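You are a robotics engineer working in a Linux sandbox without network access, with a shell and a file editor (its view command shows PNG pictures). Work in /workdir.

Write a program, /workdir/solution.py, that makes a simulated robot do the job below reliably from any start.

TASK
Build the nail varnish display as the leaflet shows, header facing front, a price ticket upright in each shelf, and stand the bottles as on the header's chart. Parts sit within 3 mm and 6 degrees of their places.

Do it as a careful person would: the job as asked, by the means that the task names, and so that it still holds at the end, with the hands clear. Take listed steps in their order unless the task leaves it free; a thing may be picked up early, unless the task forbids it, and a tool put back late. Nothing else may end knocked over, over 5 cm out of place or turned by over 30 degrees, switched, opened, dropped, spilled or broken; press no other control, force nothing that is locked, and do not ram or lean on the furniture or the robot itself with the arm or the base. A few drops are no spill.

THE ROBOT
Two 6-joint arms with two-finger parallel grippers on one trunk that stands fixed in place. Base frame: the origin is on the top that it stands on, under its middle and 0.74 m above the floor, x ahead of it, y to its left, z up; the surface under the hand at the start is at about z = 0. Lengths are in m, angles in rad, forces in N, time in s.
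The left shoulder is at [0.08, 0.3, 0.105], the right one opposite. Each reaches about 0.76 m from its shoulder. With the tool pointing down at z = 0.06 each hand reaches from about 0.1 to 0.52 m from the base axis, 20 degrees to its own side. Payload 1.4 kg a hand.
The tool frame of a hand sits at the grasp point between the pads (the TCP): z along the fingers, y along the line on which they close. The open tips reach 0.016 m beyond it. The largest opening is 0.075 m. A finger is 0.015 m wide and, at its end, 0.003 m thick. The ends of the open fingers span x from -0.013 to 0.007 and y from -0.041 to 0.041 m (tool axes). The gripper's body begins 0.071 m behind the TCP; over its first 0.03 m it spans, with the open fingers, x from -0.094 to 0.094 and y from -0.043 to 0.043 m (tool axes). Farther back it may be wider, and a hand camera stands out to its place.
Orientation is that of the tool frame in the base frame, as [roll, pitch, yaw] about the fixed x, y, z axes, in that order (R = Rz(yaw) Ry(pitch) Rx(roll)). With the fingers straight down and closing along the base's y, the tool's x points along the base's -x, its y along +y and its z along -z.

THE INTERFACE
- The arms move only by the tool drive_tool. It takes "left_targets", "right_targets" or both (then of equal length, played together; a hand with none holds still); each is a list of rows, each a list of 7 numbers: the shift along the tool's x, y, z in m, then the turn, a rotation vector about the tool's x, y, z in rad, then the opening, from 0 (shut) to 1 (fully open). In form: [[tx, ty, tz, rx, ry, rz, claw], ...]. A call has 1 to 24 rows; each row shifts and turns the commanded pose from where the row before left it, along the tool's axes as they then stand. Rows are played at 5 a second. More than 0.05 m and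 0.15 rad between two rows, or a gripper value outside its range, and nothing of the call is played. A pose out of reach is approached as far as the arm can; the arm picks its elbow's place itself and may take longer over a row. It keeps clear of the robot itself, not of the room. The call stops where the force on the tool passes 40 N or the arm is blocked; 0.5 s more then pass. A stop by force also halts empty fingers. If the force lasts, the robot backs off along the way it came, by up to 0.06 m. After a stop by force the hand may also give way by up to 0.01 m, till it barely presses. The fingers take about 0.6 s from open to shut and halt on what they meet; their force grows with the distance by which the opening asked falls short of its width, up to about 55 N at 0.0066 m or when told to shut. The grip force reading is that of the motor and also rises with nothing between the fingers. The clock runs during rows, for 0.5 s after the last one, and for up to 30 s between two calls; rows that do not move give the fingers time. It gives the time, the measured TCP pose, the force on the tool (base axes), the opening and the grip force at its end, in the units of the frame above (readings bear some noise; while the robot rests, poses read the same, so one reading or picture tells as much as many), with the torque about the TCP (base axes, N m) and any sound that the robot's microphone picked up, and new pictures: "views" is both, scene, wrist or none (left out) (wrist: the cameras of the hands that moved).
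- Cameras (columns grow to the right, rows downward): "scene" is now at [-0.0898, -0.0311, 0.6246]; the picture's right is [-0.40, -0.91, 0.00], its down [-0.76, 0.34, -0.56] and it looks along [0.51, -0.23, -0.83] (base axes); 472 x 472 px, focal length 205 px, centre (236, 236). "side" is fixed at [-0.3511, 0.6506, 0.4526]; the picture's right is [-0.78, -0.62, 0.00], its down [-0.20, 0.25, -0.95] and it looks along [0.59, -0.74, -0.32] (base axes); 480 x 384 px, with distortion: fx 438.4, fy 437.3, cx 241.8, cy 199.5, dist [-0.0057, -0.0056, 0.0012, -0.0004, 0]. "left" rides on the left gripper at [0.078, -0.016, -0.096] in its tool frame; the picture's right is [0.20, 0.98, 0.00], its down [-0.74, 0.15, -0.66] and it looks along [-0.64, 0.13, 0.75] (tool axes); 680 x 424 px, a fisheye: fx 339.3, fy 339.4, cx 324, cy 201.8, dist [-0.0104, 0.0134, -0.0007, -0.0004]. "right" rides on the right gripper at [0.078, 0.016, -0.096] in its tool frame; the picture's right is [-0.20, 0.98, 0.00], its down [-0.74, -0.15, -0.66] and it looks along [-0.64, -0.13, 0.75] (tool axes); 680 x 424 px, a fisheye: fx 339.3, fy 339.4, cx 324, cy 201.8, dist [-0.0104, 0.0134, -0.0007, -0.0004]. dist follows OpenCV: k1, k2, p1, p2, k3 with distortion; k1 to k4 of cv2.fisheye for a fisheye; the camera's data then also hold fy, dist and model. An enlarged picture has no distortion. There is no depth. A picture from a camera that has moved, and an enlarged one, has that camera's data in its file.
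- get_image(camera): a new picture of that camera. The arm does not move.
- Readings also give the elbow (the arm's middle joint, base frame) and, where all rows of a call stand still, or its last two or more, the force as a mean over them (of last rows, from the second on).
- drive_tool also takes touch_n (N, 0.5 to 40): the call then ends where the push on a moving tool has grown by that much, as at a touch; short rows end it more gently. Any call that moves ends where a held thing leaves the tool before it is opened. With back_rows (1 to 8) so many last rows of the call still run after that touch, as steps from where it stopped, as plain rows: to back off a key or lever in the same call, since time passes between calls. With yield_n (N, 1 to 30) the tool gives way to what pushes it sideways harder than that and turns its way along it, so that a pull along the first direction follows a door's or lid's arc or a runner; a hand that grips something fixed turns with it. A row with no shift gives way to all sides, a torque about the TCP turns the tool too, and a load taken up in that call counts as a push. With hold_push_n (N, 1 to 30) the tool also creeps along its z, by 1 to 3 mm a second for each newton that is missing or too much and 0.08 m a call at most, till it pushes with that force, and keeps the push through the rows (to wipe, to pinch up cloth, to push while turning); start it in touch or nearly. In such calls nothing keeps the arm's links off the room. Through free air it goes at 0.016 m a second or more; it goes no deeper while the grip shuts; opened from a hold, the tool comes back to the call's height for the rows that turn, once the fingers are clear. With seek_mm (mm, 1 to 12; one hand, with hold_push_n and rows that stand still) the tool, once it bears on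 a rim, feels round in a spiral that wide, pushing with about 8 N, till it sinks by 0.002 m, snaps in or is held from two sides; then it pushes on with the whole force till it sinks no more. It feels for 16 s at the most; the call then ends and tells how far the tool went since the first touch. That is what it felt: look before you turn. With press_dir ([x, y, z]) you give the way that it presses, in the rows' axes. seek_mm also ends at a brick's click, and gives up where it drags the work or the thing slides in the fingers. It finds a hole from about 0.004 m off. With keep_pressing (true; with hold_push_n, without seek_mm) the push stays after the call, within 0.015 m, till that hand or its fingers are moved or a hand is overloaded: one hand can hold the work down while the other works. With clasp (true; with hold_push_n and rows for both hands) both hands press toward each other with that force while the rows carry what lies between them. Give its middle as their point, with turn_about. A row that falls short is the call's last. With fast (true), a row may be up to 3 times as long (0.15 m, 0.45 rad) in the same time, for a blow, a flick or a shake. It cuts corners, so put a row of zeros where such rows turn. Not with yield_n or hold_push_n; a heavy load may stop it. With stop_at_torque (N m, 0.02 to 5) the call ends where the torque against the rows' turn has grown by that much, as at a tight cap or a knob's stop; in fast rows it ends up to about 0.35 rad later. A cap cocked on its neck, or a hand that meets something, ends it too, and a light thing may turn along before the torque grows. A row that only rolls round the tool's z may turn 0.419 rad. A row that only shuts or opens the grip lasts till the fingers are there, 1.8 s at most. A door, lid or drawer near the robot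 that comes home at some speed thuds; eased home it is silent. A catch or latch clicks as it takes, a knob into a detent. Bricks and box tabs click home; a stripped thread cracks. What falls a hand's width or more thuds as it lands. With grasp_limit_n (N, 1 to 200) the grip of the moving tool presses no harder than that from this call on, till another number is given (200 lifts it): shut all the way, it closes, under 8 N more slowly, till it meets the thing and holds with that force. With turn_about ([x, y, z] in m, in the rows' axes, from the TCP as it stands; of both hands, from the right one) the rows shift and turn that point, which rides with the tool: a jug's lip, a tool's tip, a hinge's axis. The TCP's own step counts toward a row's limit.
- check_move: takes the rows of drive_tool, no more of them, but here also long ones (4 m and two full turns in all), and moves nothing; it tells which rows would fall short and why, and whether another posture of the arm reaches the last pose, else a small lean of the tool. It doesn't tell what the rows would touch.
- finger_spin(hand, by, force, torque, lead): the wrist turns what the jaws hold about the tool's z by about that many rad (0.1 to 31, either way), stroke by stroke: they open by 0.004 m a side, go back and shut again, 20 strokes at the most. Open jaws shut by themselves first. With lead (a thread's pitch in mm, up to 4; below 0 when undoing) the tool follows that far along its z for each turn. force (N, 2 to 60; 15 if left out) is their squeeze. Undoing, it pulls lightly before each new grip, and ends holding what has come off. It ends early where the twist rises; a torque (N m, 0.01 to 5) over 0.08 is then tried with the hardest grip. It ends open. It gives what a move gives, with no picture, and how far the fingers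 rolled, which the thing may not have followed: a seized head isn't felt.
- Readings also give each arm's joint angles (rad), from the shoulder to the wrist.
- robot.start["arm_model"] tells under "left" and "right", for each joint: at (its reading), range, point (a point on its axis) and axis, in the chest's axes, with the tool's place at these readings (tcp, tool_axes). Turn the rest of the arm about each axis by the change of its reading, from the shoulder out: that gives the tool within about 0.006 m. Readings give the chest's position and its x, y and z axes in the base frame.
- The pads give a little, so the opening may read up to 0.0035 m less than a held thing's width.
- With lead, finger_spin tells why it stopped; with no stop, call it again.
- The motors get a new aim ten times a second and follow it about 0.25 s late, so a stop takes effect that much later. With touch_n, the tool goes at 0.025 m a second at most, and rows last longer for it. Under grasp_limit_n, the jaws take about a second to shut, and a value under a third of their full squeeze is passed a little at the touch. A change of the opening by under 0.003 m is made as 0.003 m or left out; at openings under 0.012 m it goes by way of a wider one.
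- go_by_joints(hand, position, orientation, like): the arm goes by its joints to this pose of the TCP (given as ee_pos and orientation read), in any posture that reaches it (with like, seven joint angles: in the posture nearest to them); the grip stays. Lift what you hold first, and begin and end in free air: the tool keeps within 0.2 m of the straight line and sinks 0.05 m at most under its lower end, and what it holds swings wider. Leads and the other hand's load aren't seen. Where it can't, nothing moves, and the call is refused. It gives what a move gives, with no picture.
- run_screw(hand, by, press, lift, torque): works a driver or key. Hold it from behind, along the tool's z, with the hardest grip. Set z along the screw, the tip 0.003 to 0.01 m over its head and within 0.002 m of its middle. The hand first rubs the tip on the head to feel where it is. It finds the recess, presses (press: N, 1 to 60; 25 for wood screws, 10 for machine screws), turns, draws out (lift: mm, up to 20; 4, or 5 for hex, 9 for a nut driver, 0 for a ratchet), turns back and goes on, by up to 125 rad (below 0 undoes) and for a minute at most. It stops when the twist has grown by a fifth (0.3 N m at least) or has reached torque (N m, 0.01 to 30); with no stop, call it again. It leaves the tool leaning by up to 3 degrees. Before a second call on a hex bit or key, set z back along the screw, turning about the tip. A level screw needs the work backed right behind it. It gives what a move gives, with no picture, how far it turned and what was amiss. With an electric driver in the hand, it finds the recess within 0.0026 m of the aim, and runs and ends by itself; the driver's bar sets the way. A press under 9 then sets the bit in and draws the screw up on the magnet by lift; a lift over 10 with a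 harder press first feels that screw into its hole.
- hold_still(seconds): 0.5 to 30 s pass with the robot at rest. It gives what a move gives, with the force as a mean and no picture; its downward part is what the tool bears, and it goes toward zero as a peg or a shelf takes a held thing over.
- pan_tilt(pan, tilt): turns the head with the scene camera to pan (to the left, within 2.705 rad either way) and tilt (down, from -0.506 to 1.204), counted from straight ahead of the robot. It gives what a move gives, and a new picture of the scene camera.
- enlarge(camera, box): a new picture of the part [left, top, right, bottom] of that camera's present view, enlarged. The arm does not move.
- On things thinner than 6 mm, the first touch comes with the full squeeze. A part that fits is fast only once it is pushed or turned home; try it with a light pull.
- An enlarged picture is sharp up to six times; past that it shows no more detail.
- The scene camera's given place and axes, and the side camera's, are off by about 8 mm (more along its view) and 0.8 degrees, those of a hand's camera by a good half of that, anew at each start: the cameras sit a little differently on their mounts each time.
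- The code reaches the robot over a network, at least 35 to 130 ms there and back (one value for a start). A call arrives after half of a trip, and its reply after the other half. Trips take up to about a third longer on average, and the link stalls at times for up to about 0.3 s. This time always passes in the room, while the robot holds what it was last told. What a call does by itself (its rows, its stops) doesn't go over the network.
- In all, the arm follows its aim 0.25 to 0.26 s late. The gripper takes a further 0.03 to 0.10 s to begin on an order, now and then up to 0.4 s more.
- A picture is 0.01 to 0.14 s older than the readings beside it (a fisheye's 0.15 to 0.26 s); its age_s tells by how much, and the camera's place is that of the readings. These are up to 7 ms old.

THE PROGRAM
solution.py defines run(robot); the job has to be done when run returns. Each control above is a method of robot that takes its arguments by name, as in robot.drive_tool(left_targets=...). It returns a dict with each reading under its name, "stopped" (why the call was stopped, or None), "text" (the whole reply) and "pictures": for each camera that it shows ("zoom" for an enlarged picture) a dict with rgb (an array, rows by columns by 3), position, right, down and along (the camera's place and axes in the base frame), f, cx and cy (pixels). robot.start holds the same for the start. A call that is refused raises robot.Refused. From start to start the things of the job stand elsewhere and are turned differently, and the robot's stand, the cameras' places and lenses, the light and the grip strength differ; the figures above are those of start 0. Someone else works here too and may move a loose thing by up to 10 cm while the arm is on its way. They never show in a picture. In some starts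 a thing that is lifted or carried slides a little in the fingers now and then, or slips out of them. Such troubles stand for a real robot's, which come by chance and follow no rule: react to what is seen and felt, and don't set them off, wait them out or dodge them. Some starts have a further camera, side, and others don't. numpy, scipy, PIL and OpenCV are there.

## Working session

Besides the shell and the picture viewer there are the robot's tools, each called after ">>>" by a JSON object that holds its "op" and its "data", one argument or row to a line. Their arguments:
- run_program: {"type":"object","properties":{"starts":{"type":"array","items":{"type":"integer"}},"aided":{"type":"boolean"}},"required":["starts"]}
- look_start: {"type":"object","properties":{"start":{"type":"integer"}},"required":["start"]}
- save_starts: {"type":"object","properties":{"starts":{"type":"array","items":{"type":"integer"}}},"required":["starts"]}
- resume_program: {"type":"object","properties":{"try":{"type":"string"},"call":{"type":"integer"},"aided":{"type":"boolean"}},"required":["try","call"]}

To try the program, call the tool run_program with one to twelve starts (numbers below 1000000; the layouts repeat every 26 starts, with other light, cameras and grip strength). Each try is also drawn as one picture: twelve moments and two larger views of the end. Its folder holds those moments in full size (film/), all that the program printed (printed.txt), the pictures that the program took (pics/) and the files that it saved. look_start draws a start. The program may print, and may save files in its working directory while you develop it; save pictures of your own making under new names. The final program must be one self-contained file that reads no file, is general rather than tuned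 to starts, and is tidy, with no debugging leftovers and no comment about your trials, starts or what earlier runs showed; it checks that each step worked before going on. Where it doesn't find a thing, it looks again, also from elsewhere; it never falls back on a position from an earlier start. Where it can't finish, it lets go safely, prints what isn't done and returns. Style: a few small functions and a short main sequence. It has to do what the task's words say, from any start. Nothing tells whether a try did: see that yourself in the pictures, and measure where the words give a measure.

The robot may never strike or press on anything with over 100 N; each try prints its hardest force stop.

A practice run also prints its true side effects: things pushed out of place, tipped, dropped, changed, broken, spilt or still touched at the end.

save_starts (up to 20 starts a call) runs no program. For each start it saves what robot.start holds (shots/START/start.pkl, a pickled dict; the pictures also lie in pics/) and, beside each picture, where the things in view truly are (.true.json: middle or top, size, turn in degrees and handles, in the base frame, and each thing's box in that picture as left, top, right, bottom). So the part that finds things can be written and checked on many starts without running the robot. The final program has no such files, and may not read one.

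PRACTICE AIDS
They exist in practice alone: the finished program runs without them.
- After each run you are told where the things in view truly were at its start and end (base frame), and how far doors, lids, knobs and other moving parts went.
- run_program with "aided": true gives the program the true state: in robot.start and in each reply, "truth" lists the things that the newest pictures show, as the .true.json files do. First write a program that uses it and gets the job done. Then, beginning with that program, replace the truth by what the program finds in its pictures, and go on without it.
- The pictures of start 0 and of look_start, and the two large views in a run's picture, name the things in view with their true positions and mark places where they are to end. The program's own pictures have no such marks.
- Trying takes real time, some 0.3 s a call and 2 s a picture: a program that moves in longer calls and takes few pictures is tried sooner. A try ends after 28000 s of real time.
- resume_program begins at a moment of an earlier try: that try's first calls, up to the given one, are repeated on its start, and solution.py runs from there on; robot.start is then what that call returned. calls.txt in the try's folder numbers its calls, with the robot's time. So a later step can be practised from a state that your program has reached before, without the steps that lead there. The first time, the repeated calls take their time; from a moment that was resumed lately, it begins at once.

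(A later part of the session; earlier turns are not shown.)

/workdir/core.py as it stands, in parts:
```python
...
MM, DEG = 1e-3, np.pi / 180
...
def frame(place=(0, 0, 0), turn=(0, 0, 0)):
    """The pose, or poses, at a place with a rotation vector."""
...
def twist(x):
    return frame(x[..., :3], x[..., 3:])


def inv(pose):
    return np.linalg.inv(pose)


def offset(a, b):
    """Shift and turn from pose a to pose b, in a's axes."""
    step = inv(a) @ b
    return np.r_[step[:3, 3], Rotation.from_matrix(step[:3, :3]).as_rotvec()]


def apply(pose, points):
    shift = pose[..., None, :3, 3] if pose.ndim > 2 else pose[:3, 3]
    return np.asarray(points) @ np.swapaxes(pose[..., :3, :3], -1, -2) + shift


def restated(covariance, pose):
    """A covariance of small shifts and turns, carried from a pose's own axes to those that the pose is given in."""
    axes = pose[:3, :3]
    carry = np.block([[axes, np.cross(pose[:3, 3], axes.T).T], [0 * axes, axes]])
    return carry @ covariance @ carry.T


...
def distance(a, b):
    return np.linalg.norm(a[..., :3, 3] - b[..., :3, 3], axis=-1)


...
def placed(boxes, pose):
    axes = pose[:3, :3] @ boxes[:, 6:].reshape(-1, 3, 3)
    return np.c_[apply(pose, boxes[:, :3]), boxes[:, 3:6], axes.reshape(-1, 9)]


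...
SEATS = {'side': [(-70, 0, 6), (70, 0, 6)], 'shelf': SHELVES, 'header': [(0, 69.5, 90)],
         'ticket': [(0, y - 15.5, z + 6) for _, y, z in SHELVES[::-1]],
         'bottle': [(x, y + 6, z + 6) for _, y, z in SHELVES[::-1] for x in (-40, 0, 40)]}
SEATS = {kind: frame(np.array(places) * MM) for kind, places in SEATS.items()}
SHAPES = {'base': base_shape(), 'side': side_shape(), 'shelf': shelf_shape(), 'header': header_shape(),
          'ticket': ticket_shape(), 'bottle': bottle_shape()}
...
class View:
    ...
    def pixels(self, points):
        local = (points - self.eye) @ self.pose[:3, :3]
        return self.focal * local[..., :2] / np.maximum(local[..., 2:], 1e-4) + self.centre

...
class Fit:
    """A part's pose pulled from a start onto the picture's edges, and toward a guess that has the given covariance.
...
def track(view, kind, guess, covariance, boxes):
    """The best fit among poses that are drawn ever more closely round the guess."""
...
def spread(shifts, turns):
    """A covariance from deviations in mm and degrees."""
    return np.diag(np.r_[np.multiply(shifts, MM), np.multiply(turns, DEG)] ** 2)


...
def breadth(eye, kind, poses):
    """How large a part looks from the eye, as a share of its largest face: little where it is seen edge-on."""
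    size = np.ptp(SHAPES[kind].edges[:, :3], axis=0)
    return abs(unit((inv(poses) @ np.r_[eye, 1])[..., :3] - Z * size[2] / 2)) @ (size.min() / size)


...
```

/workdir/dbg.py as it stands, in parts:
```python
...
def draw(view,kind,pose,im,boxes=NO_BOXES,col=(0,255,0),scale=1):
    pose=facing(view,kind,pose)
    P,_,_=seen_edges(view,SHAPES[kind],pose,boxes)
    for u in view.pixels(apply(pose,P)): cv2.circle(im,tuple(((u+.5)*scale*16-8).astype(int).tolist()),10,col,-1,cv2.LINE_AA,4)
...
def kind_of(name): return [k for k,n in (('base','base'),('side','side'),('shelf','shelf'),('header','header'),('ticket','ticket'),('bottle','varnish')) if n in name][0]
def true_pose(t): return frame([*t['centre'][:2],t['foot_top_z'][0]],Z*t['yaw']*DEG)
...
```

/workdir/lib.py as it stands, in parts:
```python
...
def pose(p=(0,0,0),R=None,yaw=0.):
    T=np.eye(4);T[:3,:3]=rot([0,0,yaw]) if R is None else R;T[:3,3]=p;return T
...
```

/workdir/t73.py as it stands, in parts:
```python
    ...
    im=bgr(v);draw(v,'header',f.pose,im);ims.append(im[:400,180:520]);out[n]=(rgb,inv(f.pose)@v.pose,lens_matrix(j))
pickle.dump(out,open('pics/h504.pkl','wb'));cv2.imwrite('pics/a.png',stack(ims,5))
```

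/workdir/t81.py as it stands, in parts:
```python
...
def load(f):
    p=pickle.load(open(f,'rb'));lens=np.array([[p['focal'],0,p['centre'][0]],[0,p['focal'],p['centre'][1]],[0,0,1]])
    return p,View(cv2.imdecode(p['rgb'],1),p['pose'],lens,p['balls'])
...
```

```bash
cd /workdir && cat src/4_arm.py && cat dev.py
```

```text
# ---------------------------------------------------------------- the arms

UPPER_ARM, FOREARM, WRIST, ELBOW_KINK = .264, .2522, .074, .2403
WRIST_TO_TCP = np.array([.044, 0, .1663])
JOINT_RANGE = np.array([(-2.5, 2.5), (-1.536, 2.059), (ELBOW_KINK + .1, 3.054),
                        (-1.536, 1.536), (-1.536, 1.536), (-2.059, 2.059)])
PARKED = np.array([0, -27, 70, 15, 0, 0]) * DEG
FRICTION = np.array([.25, -.7, .9, -.65, .7, .55]) * DEG  # dead band of each joint, signed to shake against each other
SWING = np.outer([1.4, 1.4, 1.4, 1, .6, .2, -.1, -.4, -.4, -.4], np.eye(6)[0]) * DEG  # takes up the first joint's play
STIFFNESS = np.array([8, 8, 8, 2, 1, 1])  # of the joints, relative to each other
WIDEST, LENS, MOST_ROWS = 75 * MM, np.array([.078, 0, -.096]), 24


def link_poses(joints):
    """Upper arm, forearm, wrist and tool, from a point on the turning axis at shoulder height."""
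    q = np.moveaxis(np.asarray(joints), -1, 0)[..., None]
    upper = frame(turn=Z * q[0]) @ frame(X * .02, Y * q[1])
    fore = upper @ frame(Z * UPPER_ARM, Y * (q[2] - ELBOW_KINK))
    wrist = fore @ frame(Z * FOREARM, Y * (q[3] + ELBOW_KINK))
    return upper, fore, wrist, wrist @ frame(Z * WRIST, -X * q[4]) @ frame(turn=Z * q[5]) @ frame(WRIST_TO_TCP)


def joints_for(tool):
    """The inverse of link_poses; a pose out of reach gives a straight elbow."""
    axes = tool[..., :3, :3]
    x, y, z = np.moveaxis(tool[..., :3, 3] - axes @ WRIST_TO_TCP, -1, 0)
    swing = np.arctan2(y, x)
    cos, sin = np.cos(swing)[..., None], np.sin(swing)[..., None]
    ahead, left, up = np.moveaxis(axes, -2, 0)
    out, side = cos * ahead + sin * left, cos * left - sin * ahead
    pitch = np.arctan2(out[..., 2], up[..., 2]) % (2 * np.pi)
    across = np.cos(pitch)[..., None] * out - np.sin(pitch)[..., None] * up
    r, h = np.hypot(x, y) - .02 - WRIST * np.sin(pitch), z - WRIST * np.cos(pitch)
    bend = np.arccos(np.clip((r * r + h * h - UPPER_ARM ** 2 - FOREARM ** 2) / (2 * UPPER_ARM * FOREARM), -1, 1))
    shoulder = np.arctan2(r, h) - np.arctan2(FOREARM * np.sin(bend), UPPER_ARM + FOREARM * np.cos(bend))
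    return np.stack([swing, shoulder, bend + ELBOW_KINK, pitch - shoulder - bend - ELBOW_KINK,
                     np.arcsin(np.clip(side[..., 2], -1, 1)), np.arctan2(-across[..., 1], across[..., 0])], -1)


def row_of_balls(a, b, radius):
    count = int(np.linalg.norm(np.subtract(b, a)) / max(1.4 * radius, 4)) + 2
    return np.c_[np.linspace(a, b, count), np.full(count, radius)] * MM


def hand_balls(side):
    """The gripper's body, its motor and the camera on its stalk."""
    body = [row_of_balls((x, -29, -76), (x, 29, -76), 15) for x in (-82, -60, -44, -26, -7)]
    motor = [row_of_balls((-44, 0, -110), (-44, 0, -175), 31), row_of_balls((-85, -8, -102), (-85, 8, -102), 16)]
    camera = [row_of_balls((-15, 0, -125), (70, side * 15, -114), 8), np.array([89, side * 18, -110, 19]) * MM]
    return np.vstack(body + motor + camera)


FINGER_ROWS = ((14.5, -4, 1.5), (9, -9, 2), (2, -16, 2.5), (-6, -23, 3.2), (-15, -31, 4.8), (-26, -40, 7),
               (-38, -52, 10), (-52, -75, 13), (-61, -9, 17))
FINGER_BALLS = np.vstack([row_of_balls((7 - r, way * r, z), (back, way * r, z), r)
                          for z, back, r in FINGER_ROWS for way in (-1, 1)])
ARM_BALLS = (row_of_balls((0, 0, -60), (0, 0, 0), 50), row_of_balls((0, 0, 50), (0, 0, 264), 40),
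             row_of_balls((-45, 0, 30), (0, 0, 252), 42), row_of_balls((-55, 0, 74), (55, 0, 74), 33))
STAND_BALLS, INNER_BALLS = len(ARM_BALLS[0]) + 1, sum(map(len, ARM_BALLS))
MAST = boxes_of([(-45, 45, -45, 45, 0, 30), (-200, 25, -35, 35, 0, 700)])
# The robot keeps these balls on its hand away from its mast, its stands' plates and its upper arm.
GUARD_BALLS = np.array([(-22, 0, -18, 51), (-40, 0, -78, 70), (90, 0, -110, 22)]) * MM
GUARDED = np.vstack([MAST, boxes_of([(-103, 103, y - 115, y + 115, 0, 56) for y in (-300, 300)])])
GUARDED_ARM = np.vstack([row_of_balls((-20, 0, -10), (-20, 0, 0), 75), row_of_balls((0, 0, 50), (0, 0, 264), 44)])


def pose_of(reply, hand):
    return frame(reply[hand + '_ee_pos'], Rotation.from_euler('xyz', reply[hand + '_orientation']).as_rotvec())


class Arm:
    """One arm. Its joints and tool pose are the true ones, as far as the calibration knows them.

    The errors are six numbers each for its stand, its camera's mount, its joints, and the joints' passing play.
    The bias is the shift and turn that make up for how the tool trails its aim.
    """

    def __init__(self, robot, name, errors):
        self.robot, self.name, self.errors, self.hand = robot, name, errors, hand_balls(1 if name == 'right' else -1)
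        points = np.array(robot.start['arm_model'][name]['point'])
        self.shoulder = frame(np.r_[points[0, :2], points[1, 2]] + robot.start['chest position'])
        self.opening, self.load, self.hold, self.bias, self.calibrated = WIDEST, None, None, np.zeros(6), False
        self.read(robot.start)
        self.aim, self.adrift, self.pinch = self.reading, False, None

    def read(self, reply):
        self.reading = pose_of(reply, self.name)
        self.gap, self.force = reply[self.name + '_finger_gap'], np.array(reply[self.name + '_force'])
        if self.load:
            self.load.pose = self.tool @ self.hold

    @property
    def stand(self):
        return self.shoulder @ twist(self.errors[:6])

    @property
    def misreading(self):
        return self.errors[12:18] + self.errors[18:]

    @property
    def joints(self):
        return joints_for(inv(self.shoulder) @ self.reading) + self.misreading

    @property
    def aimed(self):
        return joints_for(nudged(inv(self.shoulder) @ self.aim, -self.bias)) + self.misreading

    @property
    def tool(self):
        return self.tool_at(self.joints)

    def tool_at(self, joints):
        return self.stand @ link_poses(joints)[3]

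    def solve(self, tools):
        return joints_for(inv(self.stand) @ tools)

    def solve_leaning(self, tools, pivots, most):
        """Joints for the tool poses; where the wrist needs it, the hand tips outward about the pivots, up to most."""
        axes = unit(np.cross(pivots - self.stand[:3, 3], Z))
        joints = np.array([self.solve(frame(pivots, axes * lean) @ frame(-pivots) @ tools)
                           for lean in np.linspace(0, most, 5)])
        return np.take_along_axis(joints, np.minimum(self.leeway(joints), 4 * DEG).argmax(0)[None, ..., None], 0)[0]

    def leeway(self, joints):
        """How far, in rad, the joints are from their stops, a straight elbow, and a wrist over the shoulder."""
        read = joints - self.misreading
        slopes = np.sin(np.cumsum(read[..., 1:4], -1) - [0, ELBOW_KINK, 0])
        straight = np.maximum(np.minimum(joints, read)[..., 2] - ELBOW_KINK, 0) ** 2 / 2 - DEG
        room = np.minimum(read - JOINT_RANGE[:, 0], JOINT_RANGE[:, 1] - read).min(-1)
        return np.minimum(np.minimum(room, straight), 4 * slopes @ [UPPER_ARM, FOREARM, WRIST])

    def guard_room(self, joints):
        """How far the hand is from where the robot would stop it for coming too near to itself."""
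        upper, *_, tool = link_poses(joints - self.misreading)
        centres = apply(self.shoulder @ nudged(tool, self.bias), GUARD_BALLS[:, :3])
        other = np.diag([1, -1, 1, 1]) @ self.shoulder @ link_poses(PARKED)[0]
        ways = [apply(inv(link), centres)[..., None, :] - GUARDED_ARM[:, :3] for link in (self.shoulder @ upper, other)]
        to_arms = [(np.linalg.norm(way, axis=-1) - GUARDED_ARM[:, 3]).min(-1) for way in ways]
        return (np.min([*to_arms, box_distance(centres, GUARDED)], 0) - GUARD_BALLS[:, 3]).min(-1)

    def balls(self, joints, gap, laden=False):
        """Centres and radii of balls that cover the stand, the arm, the hand, the load if asked, and the fingers."""
        links = [self.stand @ pose for pose in link_poses(joints)]
        tool = links[-1]
        stand = np.broadcast_to(self.stand, tool.shape)
        parts = [*zip([stand] + links, ARM_BALLS + (self.hand,)), (tool, FINGER_BALLS)]
        if laden and self.load:
            parts.insert(-1, (tool @ self.hold, SHAPES[self.load.kind].balls))
        centres = [apply(pose, balls[:, :3]) for pose, balls in parts]
        centres[-1] += np.sign(FINGER_BALLS[:, 1:2]) * (np.asarray(gap)[..., None] / 2 * tool[..., :3, 1])[..., None, :]
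        return np.concatenate(centres, -2), np.concatenate([balls[:, 3] for _, balls in parts])

    def true_camera(self, given):
        """The true pose of a hand camera's picture, from the pose that came with it."""
        lens = frame(apply(inv(self.reading), given[:3, 3]))
        return self.tool @ lens @ twist(self.errors[6:12]) @ inv(lens) @ inv(self.reading) @ given

    def rows_to(self, aims):
        """The rows toward these poses, with long steps divided, and the pose after each of them."""
        steps = [self.aim]
        for aim in aims:
            step = offset(steps[-1], aim)
            for left in range(int(max(np.linalg.norm(step[:3]) / .048, np.linalg.norm(step[3:]) / .145)) + 1, 0, -1):
                steps.append(steps[-1] @ twist(offset(steps[-1], aim) / left))
        opening = float(np.clip(self.opening / WIDEST, 0, 1))
        return [[*map(float, offset(a, b)), opening] for a, b in zip(steps, steps[1:])], steps[1:]

    def play(self, path, **options):
        """Sends a row for each set of joints, the shortest call first. A few rows that fall short are left out."""
        asked = joints_for(nudged(link_poses(np.array(path) - self.misreading)[3], self.bias))
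        aims, left_out = list(self.shoulder @ link_poses(np.clip(asked, *JOINT_RANGE.T))[3]), 0
        while aims:
            rows, aims = self.rows_to(aims)
            count = (len(rows) - 1) % MOST_ROWS + 1
            targets = {self.name + '_targets': rows[:count]}
            short = re.search(r'fall short: rows? (\d+)', self.robot.check_move(**targets)['text'])
            if short:
                left_out += 1
                if left_out > 12 or int(short[1]) == len(aims):
                    raise Trouble(f'the {self.name} arm cannot go there')
                del aims[int(short[1]) - 1]
                continue
            reply = self.robot.drive_tool(**targets, **options)
            self.read(reply)
            self.aim, aims = self.reading if reply['stopped'] else aims[count - 1], aims[count:]
            if reply['stopped']:
                raise Trouble(f'{self.name} arm: {reply["stopped"]}')
            self.adrift |= 'out of reach' in reply['text']
            if self.adrift and self.guard_room(self.joints) > 3 * MM:
                self.take_aim(reply)

    def take_aim(self, reply):
        """After a row has fallen short, the commanded pose is unknown; this sets it to where the tool is."""
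        with suppress(self.robot.Refused):
            self.read(self.robot.go_by_joints(hand=self.name, position=list(reply[self.name + '_ee_pos']),
                                              orientation=list(reply[self.name + '_orientation'])))
            self.aim, self.adrift = pose_of(reply, self.name), False

    def glide(self, path, shake=1.):
        """Follows a path. A shake takes the friction out of the joints; it fades at the end and rests between calls."""
        sizes = np.broadcast_to(shake, len(path))
        sizes = np.r_[sizes[0] / 2, sizes[1:], sizes[-1] * np.array([.85, .7, .55, .4] if sizes[-1] else []), 0, 0]
        sizes[::-MOST_ROWS] = 0
        path = np.array([*path] + [path[-1]] * (len(sizes) - len(path)))
        shaken = path + (2.7 * sizes * (-1) ** np.arange(len(path)))[:, None] * FRICTION
        self.play(np.where(self.guard_room(shaken)[:, None] > 0, shaken, path))

    def line(self, step, *poses, swing=0):
        """Joints along straight ways from the tool through these poses; the arm may swing in sideways to the first."""
        legs = []
        for start, end in zip((self.tool, *poses), poses):
            move = offset(start, end)
            count = int(np.hypot(np.linalg.norm(move[:3]), .2 * np.linalg.norm(move[3:])) / step) + 1
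            legs.append(self.solve(start @ twist(np.linspace(0, 1, count + 1)[1:, None] * move)))
        return np.vstack(legs[:1] + [legs[0][-1] + swing * SWING] * abs(swing) + legs[1:])

    def give(self):
        """How the joints yield to a push on the load from below, for each metre that the load is raised by it."""
        heights = (self.tool_at(self.joints + 1e-4 * np.eye(7, 6)) @ self.hold)[:, 2, 3]
        slopes = (heights[:6] - heights[6]) / 1e-4
        return slopes / STIFFNESS / (slopes ** 2 / STIFFNESS).sum()

    def settle(self, goal, tolerance, swing=0):
        """Glides to a tool pose nearby, in free air, and learns the bias that brings the tool exactly there."""
        for gain in (.8, .5, .35):
            self.glide(self.line(4.5 * MM, *[goal] * 4, swing=swing))
            miss, limits = offset(self.tool, goal), np.repeat([12 * MM, 2 * DEG], 3)
            size = np.linalg.norm(miss[:3]) + .05 * np.linalg.norm(miss[3:])
            miss = (miss.reshape(2, 3) @ self.tool[:3, :3].T).ravel()
            self.bias = np.clip(self.bias + gain * min(1, size / (2 * MM)) * miss, -limits, limits)
            if size < tolerance:
                break

    def holds(self, width):
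        return self.gap > max(width / 4, width - 5 * MM)

    def grip(self, opening, force=200):
        self.opening = opening
        self.play([self.aimed] * (3 if force > 55 else 7), grasp_limit_n=force)

"""dev hooks: log.txt, overlays in looks/, checkpoints"""
from dbg import *
import re
SEEN=set();T0=time.time();S=dict(calls=0,t=0,n=0,truth=None)
def log(*a): print('%4.0f %4.0f c%d'%(time.time()-T0,S['t'],S['calls']),*a,file=open('log.txt','a'))
class Rob:
    def __init__(s,r): s.r=r;s.start=r.start;s.Refused=r.Refused
    def __getattr__(s,n):
        def f(**k):
            S['calls']+=1;d=getattr(s.r,n)(**k);S['t']=d.get('time_s',S['t'])
            if d.get('truth'): S['truth']=d['truth']
            if d.get('stopped'): log('STOPPED',d['stopped'])
            for l in d['text'].splitlines():
                key=re.sub(r'[-0-9.]+','',l)[:25]
                if 'sound' in l.lower() or 'heard' in l.lower() or 'short' in l.lower() or key not in SEEN and S['n']>2 and not l.startswith(('left','right','time','chest','head')): log('TEXT',l[:200])
                SEEN.add(key)
            S['last']=d
            if S['t']>S.setdefault('t0',S['t'])+2300: raise RuntimeError('dev time cap')
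            return d
        return f
def overlay(w,view,fits,name):
    im=bgr(view)
    for t,f in fits.items():
        if f.seen>0:
            draw(view,t.kind,f.pose,im,w.boxes(t),(0,255,0) if f.quality>GOOD_FIT else (0,0,255))
    os.makedirs('looks',exist_ok=True);cv2.imwrite('looks/'+name+'.jpg',im)
_look=World.look
def look(w,arm,*a,**k):
    before=list(w.things);pre=dict(things=[(t.kind,t.pose,t.seat) for t in w.things],hold=arm.hold,tool=arm.tool)
    view,fits=_look(w,arm,*a,**k);S['n']+=1;name='%03d'%S['n']
    overlay(w,view,fits,name)
    pickle.dump(dict(rgb=cv2.imencode('.png',S['last']['pictures']['zoom']['rgb'])[1],pose=view.pose,focal=view.focal,centre=view.centre,balls=view.balls,pre=pre,fits=[(t.kind,f.pose,f.quality,t.seat,t is arm.load) for t,f in fits.items()],boxes=[w.boxes(t) for t in fits],truth=S['truth'],tool=arm.tool),open('looks/'+name+'.pkl','wb'))
    log('look',name,arm.name,' '.join('%s%s:%.2f/%.2f'%(t.kind[:2],'*' if t is arm.load else '' if t.seat is None else t.seat,f.quality,f.seen) for t,f in fits.items() if f.seen>.05 and (len(fits)<6 or f.quality<GOOD_FIT and f.seen>.3 or t.kind=='base')),'LOST '+' '.join(t.kind for t in before if t not in w.things) if len(w.things)<len(before) else '')
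    return view,fits
World.look=look
_glance=World.glance
def glance(w,arm,things):
    pre=arm.hold;pre_things=[(t.kind,t.pose,t.seat) for t in w.things];pose0=[None];_sv=World.scene_view
    view,fits=_glance(w,arm,things);S['n']+=1;name='%03dg'%S['n']
    given=w.scene_error@camera_pose(S['last']['pictures']['zoom'])
    f2=dict(fits);f2[w.base]=copy.copy(fits[w.base]);f2[w.base].pose=view.pose@inv(given)@fits[w.base].pose
    overlay(w,view,f2,name)
    pickle.dump(dict(rgb=cv2.imencode('.png',S['last']['pictures']['zoom']['rgb'])[1],pose=view.pose,focal=view.focal,centre=view.centre,balls=view.balls,pre=dict(things=pre_things,hold=pre,tool=arm.tool),fits=[(t.kind,f.pose,f.quality,t.seat,t is arm.load) for t,f in f2.items()],boxes=[w.boxes(t) for t in fits],truth=S['truth'],tool=arm.tool),open('looks/'+name+'.pkl','wb'))
    log('glance',name,' '.join('%s%s:%.2f/%.2f'%(t.kind[:2],'*' if t is arm.load else '' if t.seat is None else t.seat,f.quality,f.seen) for t,f in fits.items()),'base',fmt(offset(w.base.pose,fits[w.base].pose)),'| load',fmt(offset(pre,arm.hold)),'|',' '.join('%.1f'%(apply(inv(w.seat('side',t.seat))@f.pose,[0,.07,.1])[0]/MM) for t,f in fits.items() if t.kind=='side'))
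    return view,fits
World.glance=glance
_survey=World.survey
def survey(w):
    _survey(w);v=w.room.view;im=bgr(v)
    for t in w.things: draw(v,t.kind,t.pose,im,w.boxes(t))
    S['n']+=1;os.makedirs('looks',exist_ok=True);cv2.imwrite('looks/%03ds.jpg'%S['n'],im);log('survey missing',w.missing())
World.survey=survey
def compare(w,truth):
    out=[]
    for t in truth:
        k=kind_of(t['name']);P=true_pose(t);c=w.of(k)
        if c:
            b=min(c,key=lambda x:distance(x.pose,P));d=(b.pose[:3,3]-P[:3,3])/MM;out.append('%s(%.0f,%.0f)'%(k[:2],d[0],d[1]))
    log('err',' '.join(out))
core.print=lambda *a: log('PRINT',*a)
def hook(name,after=None,before=None,owner=core):
    f=getattr(owner,name)
    def g(*a,**k):
        t=time.time()
        if before: before(*a,**k)
        try: r=f(*a,**k)
        except Trouble as e:
            if not getattr(e,'said',0): e.said=1;log('TROUBLE in',name,e)
            raise
        if time.time()-t>15 and name in('route','next_move','choose_site'): log(name,'took %.0f'%(time.time()-t))
        if after: after(r,*a,**k)
        return r
    setattr(owner,name,g)
    if owner is core: globals()[name]=g
for n in ('route','grab','pick','drag','sight','refresh','carry'): hook(n)
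def say_move(m,w,*a): log('MOVE',m.thing.kind,m.seat,m.arm.name,'%.1f'%m.cost,pp(m.start),'->',pp(m.target),'pad(%.0f %.0f %.0f) w%.0f tilt %.0f'%(*(m.grasp@[0,0,.008,1])[:3]/MM,m.width/MM,np.arccos(-m.grasp[2,2])/DEG*np.sign(m.grasp[2,0]*-1)))
hook('next_move');hook('unblocked',say_move)
hook('lower',lambda r,*d: log('  lower %.1f'%(r/MM),'calls',S['calls']-S['c0']),lambda *a: S.update(c0=S['calls']))
hook('place',lambda r,w,m: log('  placed',fmt(offset((w.seat(m.thing.kind,m.seat) if m.seat is not None else m.target@m.last_turn),m.thing.pose))),lambda w,m: log('  gap %.1f hold'%(m.arm.gap/MM),fmt(offset(np.eye(4),m.grasp@m.arm.hold))))
hook('choose_site',lambda r,w: log('SITE',pp(r)))
hook('take_stock',lambda r,w: (compare(w,S['truth0']),log('scene error',fmt(offset(np.eye(4),w.scene_error)))))
hook('settle',lambda r,a,goal,*x: log('  settle',S['calls']-S['c1'],fmt(offset(goal,a.tool)),'bias',fmt(a.bias)) if distance(goal,a.tool)>3.5*MM else 0,lambda *a: S.update(c1=S['calls']),Arm)
class Enough(BaseException): pass
def checkpoint(w,count=1):
    save_world(w,'w%d.pkl'%S['calls']);log('CHECKPOINT');S['steps']=S.get('steps',999)-count
    if S['steps']<0: raise Enough
_play=Arm.play
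def play(a,path,**k):
    try: _play(a,path,**k)
    finally:
        f=lambda x: ' '.join('%.2f'%v for v in x)
        print(S['calls'],a.name,len(path),'|',f(path[-1]/DEG),'|',f((a.joints-path[-1])/DEG),'|',f(a.bias/np.repeat([MM,DEG],3)),'|',f(a.force),'| %.1f %d'%(a.gap/MM,a.load is not None),file=open('joints.txt','a'))
Arm.play=play
hook('persist',None,lambda w,step,*d: checkpoint(w,step is core.fill_seat) if step is not core.fill_seat or not w.seated(*d) else 0)
def begin(robot):
    r=Rob(robot);S['truth0']=robot.start.get('truth',[])
    if 'arm_model' in robot.start and robot.start['time_s']<.1: return World(r),True
    for l in open('/workdir/resume.txt').read().splitlines():
        name,steps=l.split();w=pickle.load(open('/workdir/'+name,'rb'))
        if all(np.linalg.norm(a.reading[:3,3]-robot.start[a.name+'_ee_pos'])<.02 for a in w.arms): break
    else: raise RuntimeError('no checkpoint matches')
    S['steps']=int(steps);S['calls']=int(name.split('/w')[-1][:-4]);log('RESUME',name);w=load_world('/workdir/'+name,r)
    for a in w.arms: a.read(robot.start)
    return w,False
def dev_run(robot):
    import traceback
    w,fresh=begin(robot);S['w']=w
    if not fresh: core.get_ready=lambda w: setattr(w,'site',w.base.pose if any(t.seat is not None for t in w.things) else None)
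    try: exec(compile(SRC,'run','exec'),vars(core),dict(world=w,robot=w.robot))
    except Exception: log('CRASH',traceback.format_exc()[-1500:])
    except Enough: return
    S['steps']=999;checkpoint(w)
import inspect as _i,textwrap
SRC=textwrap.dedent(''.join(l for l in _i.getsourcelines(core.run)[0][1:] if 'World(' not in l)).replace('except Exception as','except Trouble as')
def probe(arm,goal,landing,aside,way):
    log('   peck goal %.0f'%(goal/MM),fmt(landing),'aside',np.round(aside[:2]/MM,1),'way',way)
core.probe=probe
```

```bash
cd /workdir && cat src/3_vision.py; cat t79.py; cat off.py
```

```text
# ---------------------------------------------------------------- vision

TINTS = {'pink': (300, 368, .1, .75), 'purple': (240, 312, .2, 1), 'yellow': (42, 70, .5, 1), 'white': (0, 360, 0, .3),
         'any': (0, 360, 0, 1)}


def balanced(image):
    """Takes the camera's colour cast out, going by the whitest pixels. Overexposed ones stay as they are."""
    pixels = image[::6, ::6].reshape(-1, 3)
    pixels = pixels[pixels.max(1) < 253]
    white = np.median(pixels[pixels.min(1) >= np.percentile(pixels.min(1), 97)], 0) + 1
    cast = np.clip(white / white.mean(), .87, 1.13)
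    return image / (1 + (cast - 1) * np.clip((255 - image.max(2, keepdims=True)) / 30, 0, 1))


class View:
    """A pinhole picture with its camera's pose, and the balls of the robot that may hide things in it."""

    def __init__(self, image, pose, lens, balls):
        self.image = balanced(cv2.GaussianBlur(image.astype(np.float32), (0, 0), .7))
        self.pose, self.focal, self.centre, self.balls = pose, lens[0, 0], lens[:2, 2], balls
        self.size, self.maps = np.array(image.shape[1::-1]), {}

    @property
    def eye(self):
        return self.pose[:3, 3]

    def pixels(self, points):
        local = (points - self.eye) @ self.pose[:3, :3]
        return self.focal * local[..., :2] / np.maximum(local[..., 2:], 1e-4) + self.centre

    def shows(self, points):
        pixels = self.pixels(points)
        return ((pixels > 3) & (pixels < self.size - 4)).all(-1)

    def sees(self, points, boxes):
        seen = self.shows(points)
        seen[seen] = (~behind_boxes(self.eye, points[seen], boxes, .7 * MM)
                      & ~behind_balls(self.eye, points[seen], self.balls, 1.5 * MM))
        return seen

    def colours(self, pixels):
        spots = pixels.reshape(len(pixels), -1, 2).astype(np.float32)
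        found = cv2.remap(self.image, spots, None, cv2.INTER_LINEAR, borderMode=cv2.BORDER_REPLICATE)
        return found.reshape(pixels.shape[:-1] + (3,))

    def look_up(self, table, pixels, shrink=1, layer=0):
        x, y = (np.clip((pixels[..., k] + .5) / shrink, 0, table.shape[2 - k] - 1).astype(int) for k in (0, 1))
        return table[layer, y, x]

    def tinted(self, tint, points):
        """Whether the picture has this tint at, or right beside, the points."""
        if tint not in self.maps:
            hue, saturation, value = cv2.split(cv2.cvtColor(self.image, cv2.COLOR_RGB2HSV))
            low, high, pale, deep = TINTS[tint]
            mask = ((hue - low) % 360 <= high - low) & (saturation >= pale) & (saturation <= deep) & (value > 25)
            self.maps[tint] = np.pad(ndimage.maximum_filter(mask, 5)[1:-1, 1:-1], 1)[None]
        return self.look_up(self.maps[tint], self.pixels(points))

    def edginess(self, shrink):
        """For eight directions, how strong an edge runs that way at each pixel of the shrunken picture."""
        if shrink not in self.maps:
            small = cv2.resize(self.image, None, fx=1 / shrink, fy=1 / shrink, interpolation=cv2.INTER_AREA)
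            dx, dy = cv2.Sobel(small, -1, 1, 0) / 8, cv2.Sobel(small, -1, 0, 1) / 8
            xx, xy, yy = (dx * dx).sum(-1), (dx * dy).sum(-1), (dy * dy).sum(-1)
            strength, layers = np.sqrt(xx + yy), []
            for sin, cos in ((np.sin(a), np.cos(a)) for a in np.arange(8) * np.pi / 8):
                share = (xx * sin ** 2 - 2 * xy * sin * cos + yy * cos ** 2) / (xx + yy + 1e-6)
                layer = cv2.GaussianBlur(share ** 3 * strength / (strength + 8), (0, 0), 1)
                layers.append(np.pad(layer[1:-1, 1:-1], 1))
            self.maps[shrink] = np.array(layers, np.float32)
        return self.maps[shrink]


def facing(view, kind, poses):
    """Bottles are turned about their axis to face the camera; other parts stay as they are."""
    if kind != 'bottle':
        return poses
    eye = inv(poses) @ np.r_[view.eye, 1]
    return poses @ frame(turn=Z * np.arctan2(eye[..., :1], -eye[..., 1:2]))


def seen_edges(view, shape, pose, boxes):
    """Points and directions, in the part's axes, of the edges in view, and their share of those facing the camera."""
    points, along, face, other_face, rounding = np.split(shape.edges, [3, 6, 9, 12], 1)
    eye = apply(inv(pose), view.eye)
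    sight = unit(eye - points)
    a, b = (face * sight).sum(1), (other_face * sight).sum(1)
    outward = unit(np.cross(along, sight))
    outward *= np.sign((outward * (face + other_face)).sum(1))[:, None]
    points = points + rounding * (np.where((a * b < 0)[:, None], outward, unit(face + other_face)) - face - other_face)
    turned_to = (np.maximum(a, b) > .05) & ((a == b) | ~behind_boxes(eye, points, shape.boxes, -.4 * MM))
    seen = np.flatnonzero(turned_to)[view.sees(apply(pose, points[turned_to]), boxes)]
    return points[seen], along[seen], len(seen) / max(1, turned_to.sum())


def edge_scores(view, points, along, poses, step, faces=None):
    """How well edges lie on the picture's edges at each pose, with a tolerance of about half a step."""
    depth = max((poses[:, :3, 3].mean(0) - view.eye) @ view.pose[:3, 2], distance(poses, view.pose).mean() / 2)
    shrink = int(np.clip(round(.6 * step * view.focal / depth), 1, 8))
    scores = []
    for some in np.array_split(poses, len(poses) // 2000 + 1):
        pixels = view.pixels(apply(some, points))
        run = view.pixels(apply(some, points + along * MM)) - pixels
        layer = np.round(np.arctan2(run[..., 1], run[..., 0]) * 8 / np.pi).astype(int) % 8
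        found = view.look_up(view.edginess(shrink), pixels, shrink, layer)
        if faces is not None:
            sight = (inv(some) @ np.r_[view.eye, 1])[:, None, :3] - points
            found = found * (np.maximum((sight * faces[:, :3]).sum(-1), (sight * faces[:, 3:]).sum(-1)) > 0)
        scores.append(found.mean(1))
    return np.concatenate(scores)


def edge_offsets(view, pixels, normals, reach):
    """Places and weights of the picture's edges along each normal."""
    steps = np.arange(-reach - 2, reach + 3)
    sideways = np.array([-1.5, 0, 1.5])[:, None] * (normals[:, ::-1] * [-1, 1])[:, None, None]
    patch = view.colours(pixels[:, None, None] + steps[:, None, None] * normals[:, None, None] + sideways)
    slope = np.linalg.norm((patch[:, 2:] - patch[:, :-2]).mean(2), axis=-1) / 2
    askew = np.linalg.norm(patch[:, 2:-2, 2] - patch[:, 2:-2, 0], axis=-1) / 3
    a, b, c = slope[:, :-2], slope[:, 1:-1], slope[:, 2:]
    peak = (b > a) & (b >= c) & (b > 1)
    weights = peak * b / (b + 2.5) * b ** 2 / (b ** 2 + 6 * askew ** 2 + 1e-6)
    return steps[2:-2] + peak * .5 * (a - c) / np.minimum(a - 2 * b + c, -1e-6), weights


class Fit:
    """A part's pose pulled from a start onto the picture's edges, and toward a guess that has the given covariance.

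    It tells how well the edges match, what share of them is seen, and whether the part would be in plain view.
    Its merit also counts how many edges it accounts for.
    """

    def __init__(self, view, kind, start, guess, covariance, boxes):
        self.pose, self.quality, self.merit, self.seen, self.plain, shape = start, 0, 0, 0, False, SHAPES[kind]
        points, along, share = seen_edges(view, shape, start, boxes)
        if len(points) < 12:
            return
        prior, rows = 4 * np.linalg.inv(covariance), np.arange(len(points))
        for width in (3, 2, 1.5, 1, 1):
            world = apply(self.pose, points)
            pixels = view.pixels(world)
            normals = unit(view.pixels(apply(self.pose, points + along * 1e-4)) - pixels)[:, ::-1] * [1, -1]
            places, weights = edge_offsets(view, pixels, normals, int(2.5 * width) + 2)
            local = (world - view.eye) @ view.pose[:3, :3]
            pull = view.focal / local[:, 2:] * np.c_[normals, -(normals * local[:, :2]).sum(1) / local[:, 2]]
            pull = pull @ view.pose[:3, :3].T @ self.pose[:3, :3]
            jacobian, drift, step = np.c_[pull, np.cross(points, pull)], offset(guess, self.pose), np.zeros(6)
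            for _ in range(4):
                match = weights * np.exp(-.5 * ((places - (jacobian @ step)[:, None]) / width) ** 2)
                best = match.argmax(1)
                weighted = jacobian.T * match[rows, best] / width ** 2
                step = np.linalg.solve(weighted @ jacobian + prior, weighted @ places[rows, best] - prior @ drift)
            self.pose = self.pose @ twist(step)
        spots, broad = apply(self.pose, shape.tinted), breadth(view.eye, kind, start) > .3
        tinted = view.tinted(shape.tint, spots[view.sees(spots, boxes)])
        right_tint = min(1, (tinted.sum() + 2) / ((.85 if broad else .5) * len(tinted) + 2))
        self.quality = match[rows, best].mean() / shape.crisp * right_tint
        self.seen, self.merit = share, self.quality * len(points) ** .4
        self.plain = share > .5 and broad and local[:, 2].mean() / view.focal < 1.15 * MM
        self.covariance = 4 * np.linalg.inv(weighted @ jacobian + prior)


def best_apart(poses, scores, count, apart):
    """The best poses, none of which lies like a better one."""
    marks = np.c_[poses[:, :3, 3], poses[:, :3, 0] * 40 * MM]
    scores, chosen = scores.copy(), []
    while len(chosen) < count and scores.max() > 0:
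        chosen.append(scores.argmax())
        scores[np.linalg.norm(marks - marks[chosen[-1]], axis=1) < apart] = 0
    return poses[chosen]


def track(view, kind, guess, covariance, boxes):
    """The best fit among poses that are drawn ever more closely round the guess."""
    turned_back = inv(facing(view, kind, guess)) @ guess
    guess, covariance = guess @ inv(turned_back), restated(covariance, turned_back)
    points, along, _ = seen_edges(view, SHAPES[kind], guess, boxes)
    starts = [guess]
    if len(points) >= 12:
        thin, root = len(points) // 120 + 1, np.linalg.cholesky(covariance)
        step = np.sqrt(np.trace(covariance[:3, :3]) + np.trace(covariance[3:, 3:]) * (points ** 2).sum(1).mean()) / 4
        draws = np.zeros((30, 6))
        for scale in .4 ** np.arange(1 + max(0, np.log(step / MM) / np.log(2.5))):
            draws = np.repeat(draws, int(30 + 120 * scale * min(1, step / (8 * MM))), 0)
            draws += scale * RANDOM.normal(size=draws.shape) @ root.T
            scores = edge_scores(view, points[::thin], along[::thin], guess @ twist(draws), step * scale)
            draws = draws[np.argsort(-scores)[:30]]
        starts += list(best_apart(guess @ twist(draws), np.arange(30., 0, -1), 4, MM))
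    fits = [Fit(view, kind, start, guess, covariance, boxes) for start in starts]
    drifts = [offset(guess, fit.pose) for fit in fits]
    scores = [fit.quality - .004 * drift @ np.linalg.solve(covariance, drift) for fit, drift in zip(fits, drifts)]
    best = fits[np.argmax(scores)]
    best.pose = best.pose @ turned_back
    return best


def spread(shifts, turns):
    """A covariance from deviations in mm and degrees."""
    return np.diag(np.r_[np.multiply(shifts, MM), np.multiply(turns, DEG)] ** 2)


def resting_spread(kind):
    leans = {'side': (1, 2), 'header': (2, 1), 'ticket': (3, 1)}.get(kind, (.7, .7))
    return spread((4, 4, 2), (*leans, .01 if kind == 'bottle' else 2))


def breadth(eye, kind, poses):
    """How large a part looks from the eye, as a share of its largest face: little where it is seen edge-on."""
    size = np.ptp(SHAPES[kind].edges[:, :3], axis=0)
    return abs(unit((inv(poses) @ np.r_[eye, 1])[..., :3] - Z * size[2] / 2)) @ (size.min() / size)


def detect(view, kind, boxes, places):
    """Fits, best first, of parts of one kind that rest at any of the places, turned any way."""
    shape, poses = SHAPES[kind], []
    places = places + Z * rest_height(kind)
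    places = places[box_distance(places, boxes) > 8 * MM]
    for yaw in [0] if kind == 'bottle' else np.arange(0, 360, 4) * DEG:
        turned = apply(frame(turn=Z * yaw), shape.tinted)
        left = places[view.tinted(shape.tint, places + turned[0])]
        left = left[view.tinted(shape.tint, left[:, None] + turned).mean(1) > .8]
        poses.append(frame(left, Z * yaw))
    poses = np.concatenate(poses)
    for count, step, keep in ((25, 6 * MM, 3000), (200, 3 * MM, 1000)):
        if not len(poses):
            return []
        poses = facing(view, kind, poses)
        edges = shape.edges[::len(shape.edges) // count + 1]
        scores = edge_scores(view, edges[:, :3], edges[:, 3:6], poses, step, edges[:, 6:12])
        scores *= breadth(view.eye, kind, poses) ** .15
        best = np.argsort(-scores)[:keep]
        poses, scores = poses[best], scores[best]
    fits = []
    for pose in best_apart(poses, scores, 6 + 3 * COUNTS[kind], 9 * MM):
        hidden_by = np.vstack([boxes, placed(shape.holder, pose)])
        fits.append(track(view, kind, pose, resting_spread(kind) / 4, hidden_by))
    return sorted(fits, key=lambda fit: -fit.quality * breadth(view.eye, kind, fit.pose) ** .15)


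from dbg import *
R={}
for d in sorted(glob.glob('runs/04[3-9]*')+glob.glob('runs/050*')):
    F=sorted(glob.glob(d+'/looks/*.pkl'));last={};base=None
    if len(F)<120: continue
    for f in F[-25:]:
        p=pickle.load(open(f,'rb'));T=p.get('truth') or []
        base=next((t for t in T if 'base' in t['name']),base)
        for t in T:
            k=kind_of(t['name'])
            if base and k in('side','shelf','header','ticket'):
                o=apply(inv(true_pose(base)),np.array(t['centre']));S=SEATS[k][:,:3,3]+[0,0,t['size'][2]/2+.001];n=np.linalg.norm(S-o,axis=1).argmin()
                if np.linalg.norm(S[n]-o)<.01: last[k,n]=np.r_[(o-S[n])/MM,t['tilt']]
    for key,v in last.items(): R.setdefault(key,[]).append((d[5:],v))
for key in sorted(R):
    a=np.array([v for _,v in R[key]]);print(key,len(a),'mean',a.mean(0).round(1),'sd',a.std(0).round(1),'tilts',np.bincount(a[:,3].astype(int)),[(n[-3:],v.round(1).tolist()) for n,v in R[key] if np.linalg.norm(v[:3])>2.9 or v[3]>5])
"""offline world from a saved start and its truth"""
from dbg import *
from lay import truth
from t5 import Fake
from types import SimpleNamespace as NS
def offline(s):
    w=load_world('/workdir/real/%d.pkl'%s);w.robot=f=Fake(w)
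    for a in w.arms: a.robot=f;a.bias=np.zeros(6);a.aim=a.reading=a.shoulder@link_poses(PARKED-a.misreading)[3]
    w.site=w.base.pose
    return w
def roomview(w,z=.02):
    v=w.room.view;im=bgr(v)
    for t in w.things: draw(v,t.kind,t.pose,im,w.boxes(t))
    g=grid(np.arange(0,.75,.005),np.arange(-.95,.65,.005),[z]);c=w.room.clearance(w.arms[1],g)
    for u in v.pixels(g[abs(c)<.002]*[1,1,0]).astype(int): cv2.circle(im,tuple(u.tolist()),2,(0,0,255),-1)
    return im
```

```bash
cd /workdir && cat > t83.py <<'E'
from t81 import *
SLOTS={'ticket':(5*MM,6*DEG),'header':(17*MM,3*DEG)}
def entries(d):
    out=[];base=None
    for f in sorted(glob.glob(d+'/looks/*.pkl'))[35:]:
        if f.endswith('g.pkl'): continue
        p=pickle.load(open(f,'rb'));T=p.get('truth') or [];base=next((t for t in T if 'base' in t['name']),base)
        b0=[P for a,P,_ in p['pre']['things'] if a=='base'][0]
        for t in T:
            k=kind_of(t['name'])
            if base and k in SLOTS:
                o=apply(inv(true_pose(base)),np.array(t['centre']));S=SEATS[k][:,:3,3]+[0,0,t['size'][2]/2+.001];n=int(np.linalg.norm(S-o,axis=1).argmin())
                seat=b0@SEATS[k][n]
                if np.linalg.norm(S[n]-o)<.007 and any(a==k and s==n for a,_,s in p['pre']['things']) and breadth(p['pose'][:3,3],k,seat)<.4 and distance(p['pose'],seat)<(.2 if k=='ticket' else .3): out.append((f,k,n,t['tilt'],(o-S[n])[1]/MM))
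    return out
def one(e):
    f,k,n,tilt,dy=e;p,v=load(f);TH=p['pre']['things'];bx=np.vstack([placed(SHAPES[a].boxes,P) for a,P,m in TH if (a,m)!=(k,n)])
    bf=[x for x in p['fits'] if x[0]=='base'][0]
    seat=[P for a,P,_ in TH if a=='base'][0]@SEATS[k][n];pv,most=SLOTS[k]
    fits=[track(v,k,seat@frame(Z*pv,-X*w*most)@frame(-Z*pv),spread((1.5,1.2,1),(.5,.5,1)),bx) for w in (-1,0,1)]
    return e,(bf[2],fits[1].seen,distance(v.pose,seat)/MM,breadth(v.eye,k,seat)),[x.quality for x in fits],[offset(seat,x.pose@frame(Z*pv)) for x in fits]
if __name__=='__main__':
    E=sum((entries(d) for d in sorted(glob.glob('runs/04[3-9]*')+glob.glob('runs/050*'))),[]);rng=np.random.default_rng(0)
    out=[]
    for k in SLOTS:
        for lean in (0,1):
            L=[e for e in E if e[1]==k and (e[3]>1)==lean];print(k,lean,len(L));out+=[L[i] for i in rng.permutation(len(L))[:200]]
    with Pool(2) as P: A=P.map(one,out,10)
    pickle.dump(A,open('pics/tl2.pkl','wb'))
E
time python3 t83.py; cat > t84.py <<'E'
from dbg import *
A=pickle.load(open('pics/tl2.pkl','rb'))
for k in ('ticket','header'):
  for lean in (0,1):
    for lo,hi in ((0,.1),(.1,.2),(.2,.3),(.3,.4)):
        S=[a for a in A if a[0][1]==k and (a[0][3]>1)==lean and a[1][1]>.3 and lo<=a[1][3]<hi]
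        if not S: continue
        q=np.array([a[2] for a in S]);b=q.argmax(1);l=np.array([abs(a[3][i][3])/DEG for a,i in zip(S,b)])
        print(k,lean,lo,len(S),'class ok %.2f'%((b!=1)==lean).mean(),'q',np.round(np.percentile(q.max(1),[5,50]),2),'margin',np.round(np.percentile(np.maximum(q[:,0],q[:,2])-q[:,1],[0,5,50,95,100]),2),'lean',np.round(np.percentile(l,[0,5,50,95,100]),1))
E
python3 t84.py
```

```text
ticket 0 1303
ticket 1 108
header 0 291
header 1 99
ticket 0 0 4 class ok 1.00 q [0.74 0.78] margin [-0.26 -0.24 -0.13 -0.04 -0.02] lean [0.  0.  0.2 0.3 0.3]
ticket 0 0.1 25 class ok 0.72 q [0.51 0.72] margin [-0.19 -0.17 -0.09  0.08  0.09] lean [0.  0.  0.1 5.8 5.9]
ticket 0 0.2 33 class ok 0.91 q [0.61 0.73] margin [-0.46 -0.33 -0.16  0.03  0.14] lean [0.  0.  0.1 5.8 6. ]
ticket 0 0.3 23 class ok 0.70 q [0.64 0.76] margin [-0.25 -0.25 -0.08  0.08  0.24] lean [0.  0.  0.2 5.8 6.1]
ticket 1 0 4 class ok 1.00 q [0.62 0.67] margin [0.03 0.03 0.11 0.42 0.47] lean [5.7 5.7 5.9 6.1 6.2]
ticket 1 0.1 18 class ok 0.89 q [0.59 0.73] margin [-0.01 -0.01  0.05  0.2   0.21] lean [0.1 0.3 5.8 6.1 6.1]
ticket 1 0.2 43 class ok 0.86 q [0.62 0.72] margin [-0.19 -0.11  0.12  0.36  0.39] lean [0.3 0.4 5.8 6.2 6.3]
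ticket 1 0.3 23 class ok 0.96 q [0.68 0.74] margin [-0.01  0.05  0.15  0.39  0.41] lean [0.1 5.8 5.9 6.3 6.3]
header 0 0 23 class ok 0.83 q [0.59 0.73] margin [-0.39 -0.38 -0.09  0.01  0.02] lean [0.  0.  0.2 1.7 2. ]
header 0 0.1 27 class ok 0.89 q [0.5  0.75] margin [-0.34 -0.34 -0.09  0.02  0.17] lean [0.  0.  0.2 1.6 2.2]
header 0 0.2 28 class ok 0.93 q [0.65 0.75] margin [-0.41 -0.36 -0.05  0.    0.01] lean [0.1 0.1 0.3 0.6 0.6]
header 0 0.3 38 class ok 1.00 q [0.7  0.75] margin [-0.41 -0.34 -0.15 -0.01 -0.  ] lean [0.1 0.1 0.4 0.6 0.6]
header 1 0 7 class ok 0.86 q [0.57 0.78] margin [-0.    0.    0.04  0.25  0.32] lean [1.5 1.6 2.1 2.7 2.7]
header 1 0.1 21 class ok 0.86 q [0.59 0.8 ] margin [-0.03 -0.02  0.3   0.36  0.37] lean [1.2 1.6 2.7 2.8 2.9]
header 1 0.2 28 class ok 0.93 q [0.71 0.75] margin [-0.01  0.    0.02  0.31  0.35] lean [1.3 1.5 2.1 2.5 2.6]
header 1 0.3 14 class ok 1.00 q [0.72 0.78] margin [0.   0.   0.01 0.33 0.43] lean [1.7 1.9 2.6 2.9 2.9]
real	1m0.034s
user	1m43.250s
sys	0m6.990s
```

```bash
cd /workdir && cat > t85.py <<'E'
from t83 import *
A=pickle.load(open('pics/tl2.pkl','rb'))
S=[a for a in A if a[0][1]=='ticket' and a[1][1]>.3]
def setup(a):
    f,k,n,tilt,dy=a[0];p,v=load(f);TH=p['pre']['things'];bx=np.vstack([placed(SHAPES[b].boxes,P) for b,P,m in TH if (b,m)!=(k,n)])
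    seat=[P for b,P,_ in TH if b=='base'][0]@SEATS[k][n];i=int(np.argmax(a[2]));return v,bx,seat,seat@twist(a[3][i])@frame(-Z*5*MM)
R={0:[],6:[]}
for a in S:
    i=np.argmax(a[2])
    if (i!=1)==(a[0][3]>1) and sorted(a[2])[-1]-sorted(a[2])[-2]>.08 and a[0][3] in R:
        v,bx,seat,P=setup(a);c=frame(Z*22*MM)
        f=Fit(v,'ticket',P,P,restated(spread((2,2,2),(8,2,2)),c),bx);R[a[0][3]].append((offset(seat,f.pose)[3]/DEG,a[0][0][5:18]))
for k,r in R.items():
    l=np.array([x for x,_ in r])
    for s in ((1,-1) if k else (0,)):
        m=l[np.sign(l)==s] if s else l;print(k,s,len(m),np.round(np.percentile(m,[10,25,50,75,90]),2))
bad=[a for a in S if (np.argmax(a[2])!=1)!=(a[0][3]>1)]
tiles=[]
for a in bad[::max(1,len(bad)//18)][:18]:
    v,bx,seat,P=setup(a);im=bgr(v);c=v.pixels(apply(seat,[[0,0,.02]]))[0].astype(int);im2=im.copy();draw(v,'ticket',P,im2,bx,(0,0,255))
    cut=lambda im: cv2.resize(cv2.getRectSubPix(im,(150,150),(float(c[0]),float(c[1]))),(260,260))
    t=cut(im2);cv2.putText(t,'%d %s'%(a[0][3],np.round(a[2],2)),(2,14),0,.45,(255,0,0),1);tiles.append(t)
while len(tiles)%6: tiles.append(0*tiles[0])
cv2.imwrite('pics/a.png',np.vstack([np.hstack(tiles[i:i+6]) for i in range(0,len(tiles),6)]))
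E
python3 t85.py
```

```text
0 0 56 [-0.52 -0.21  0.02  0.18  0.68]
6 1 13 [5.99 6.07 6.21 6.35 6.38]
6 -1 17 [-6.29 -6.18 -6.07 -5.81 -5.7 ]
```

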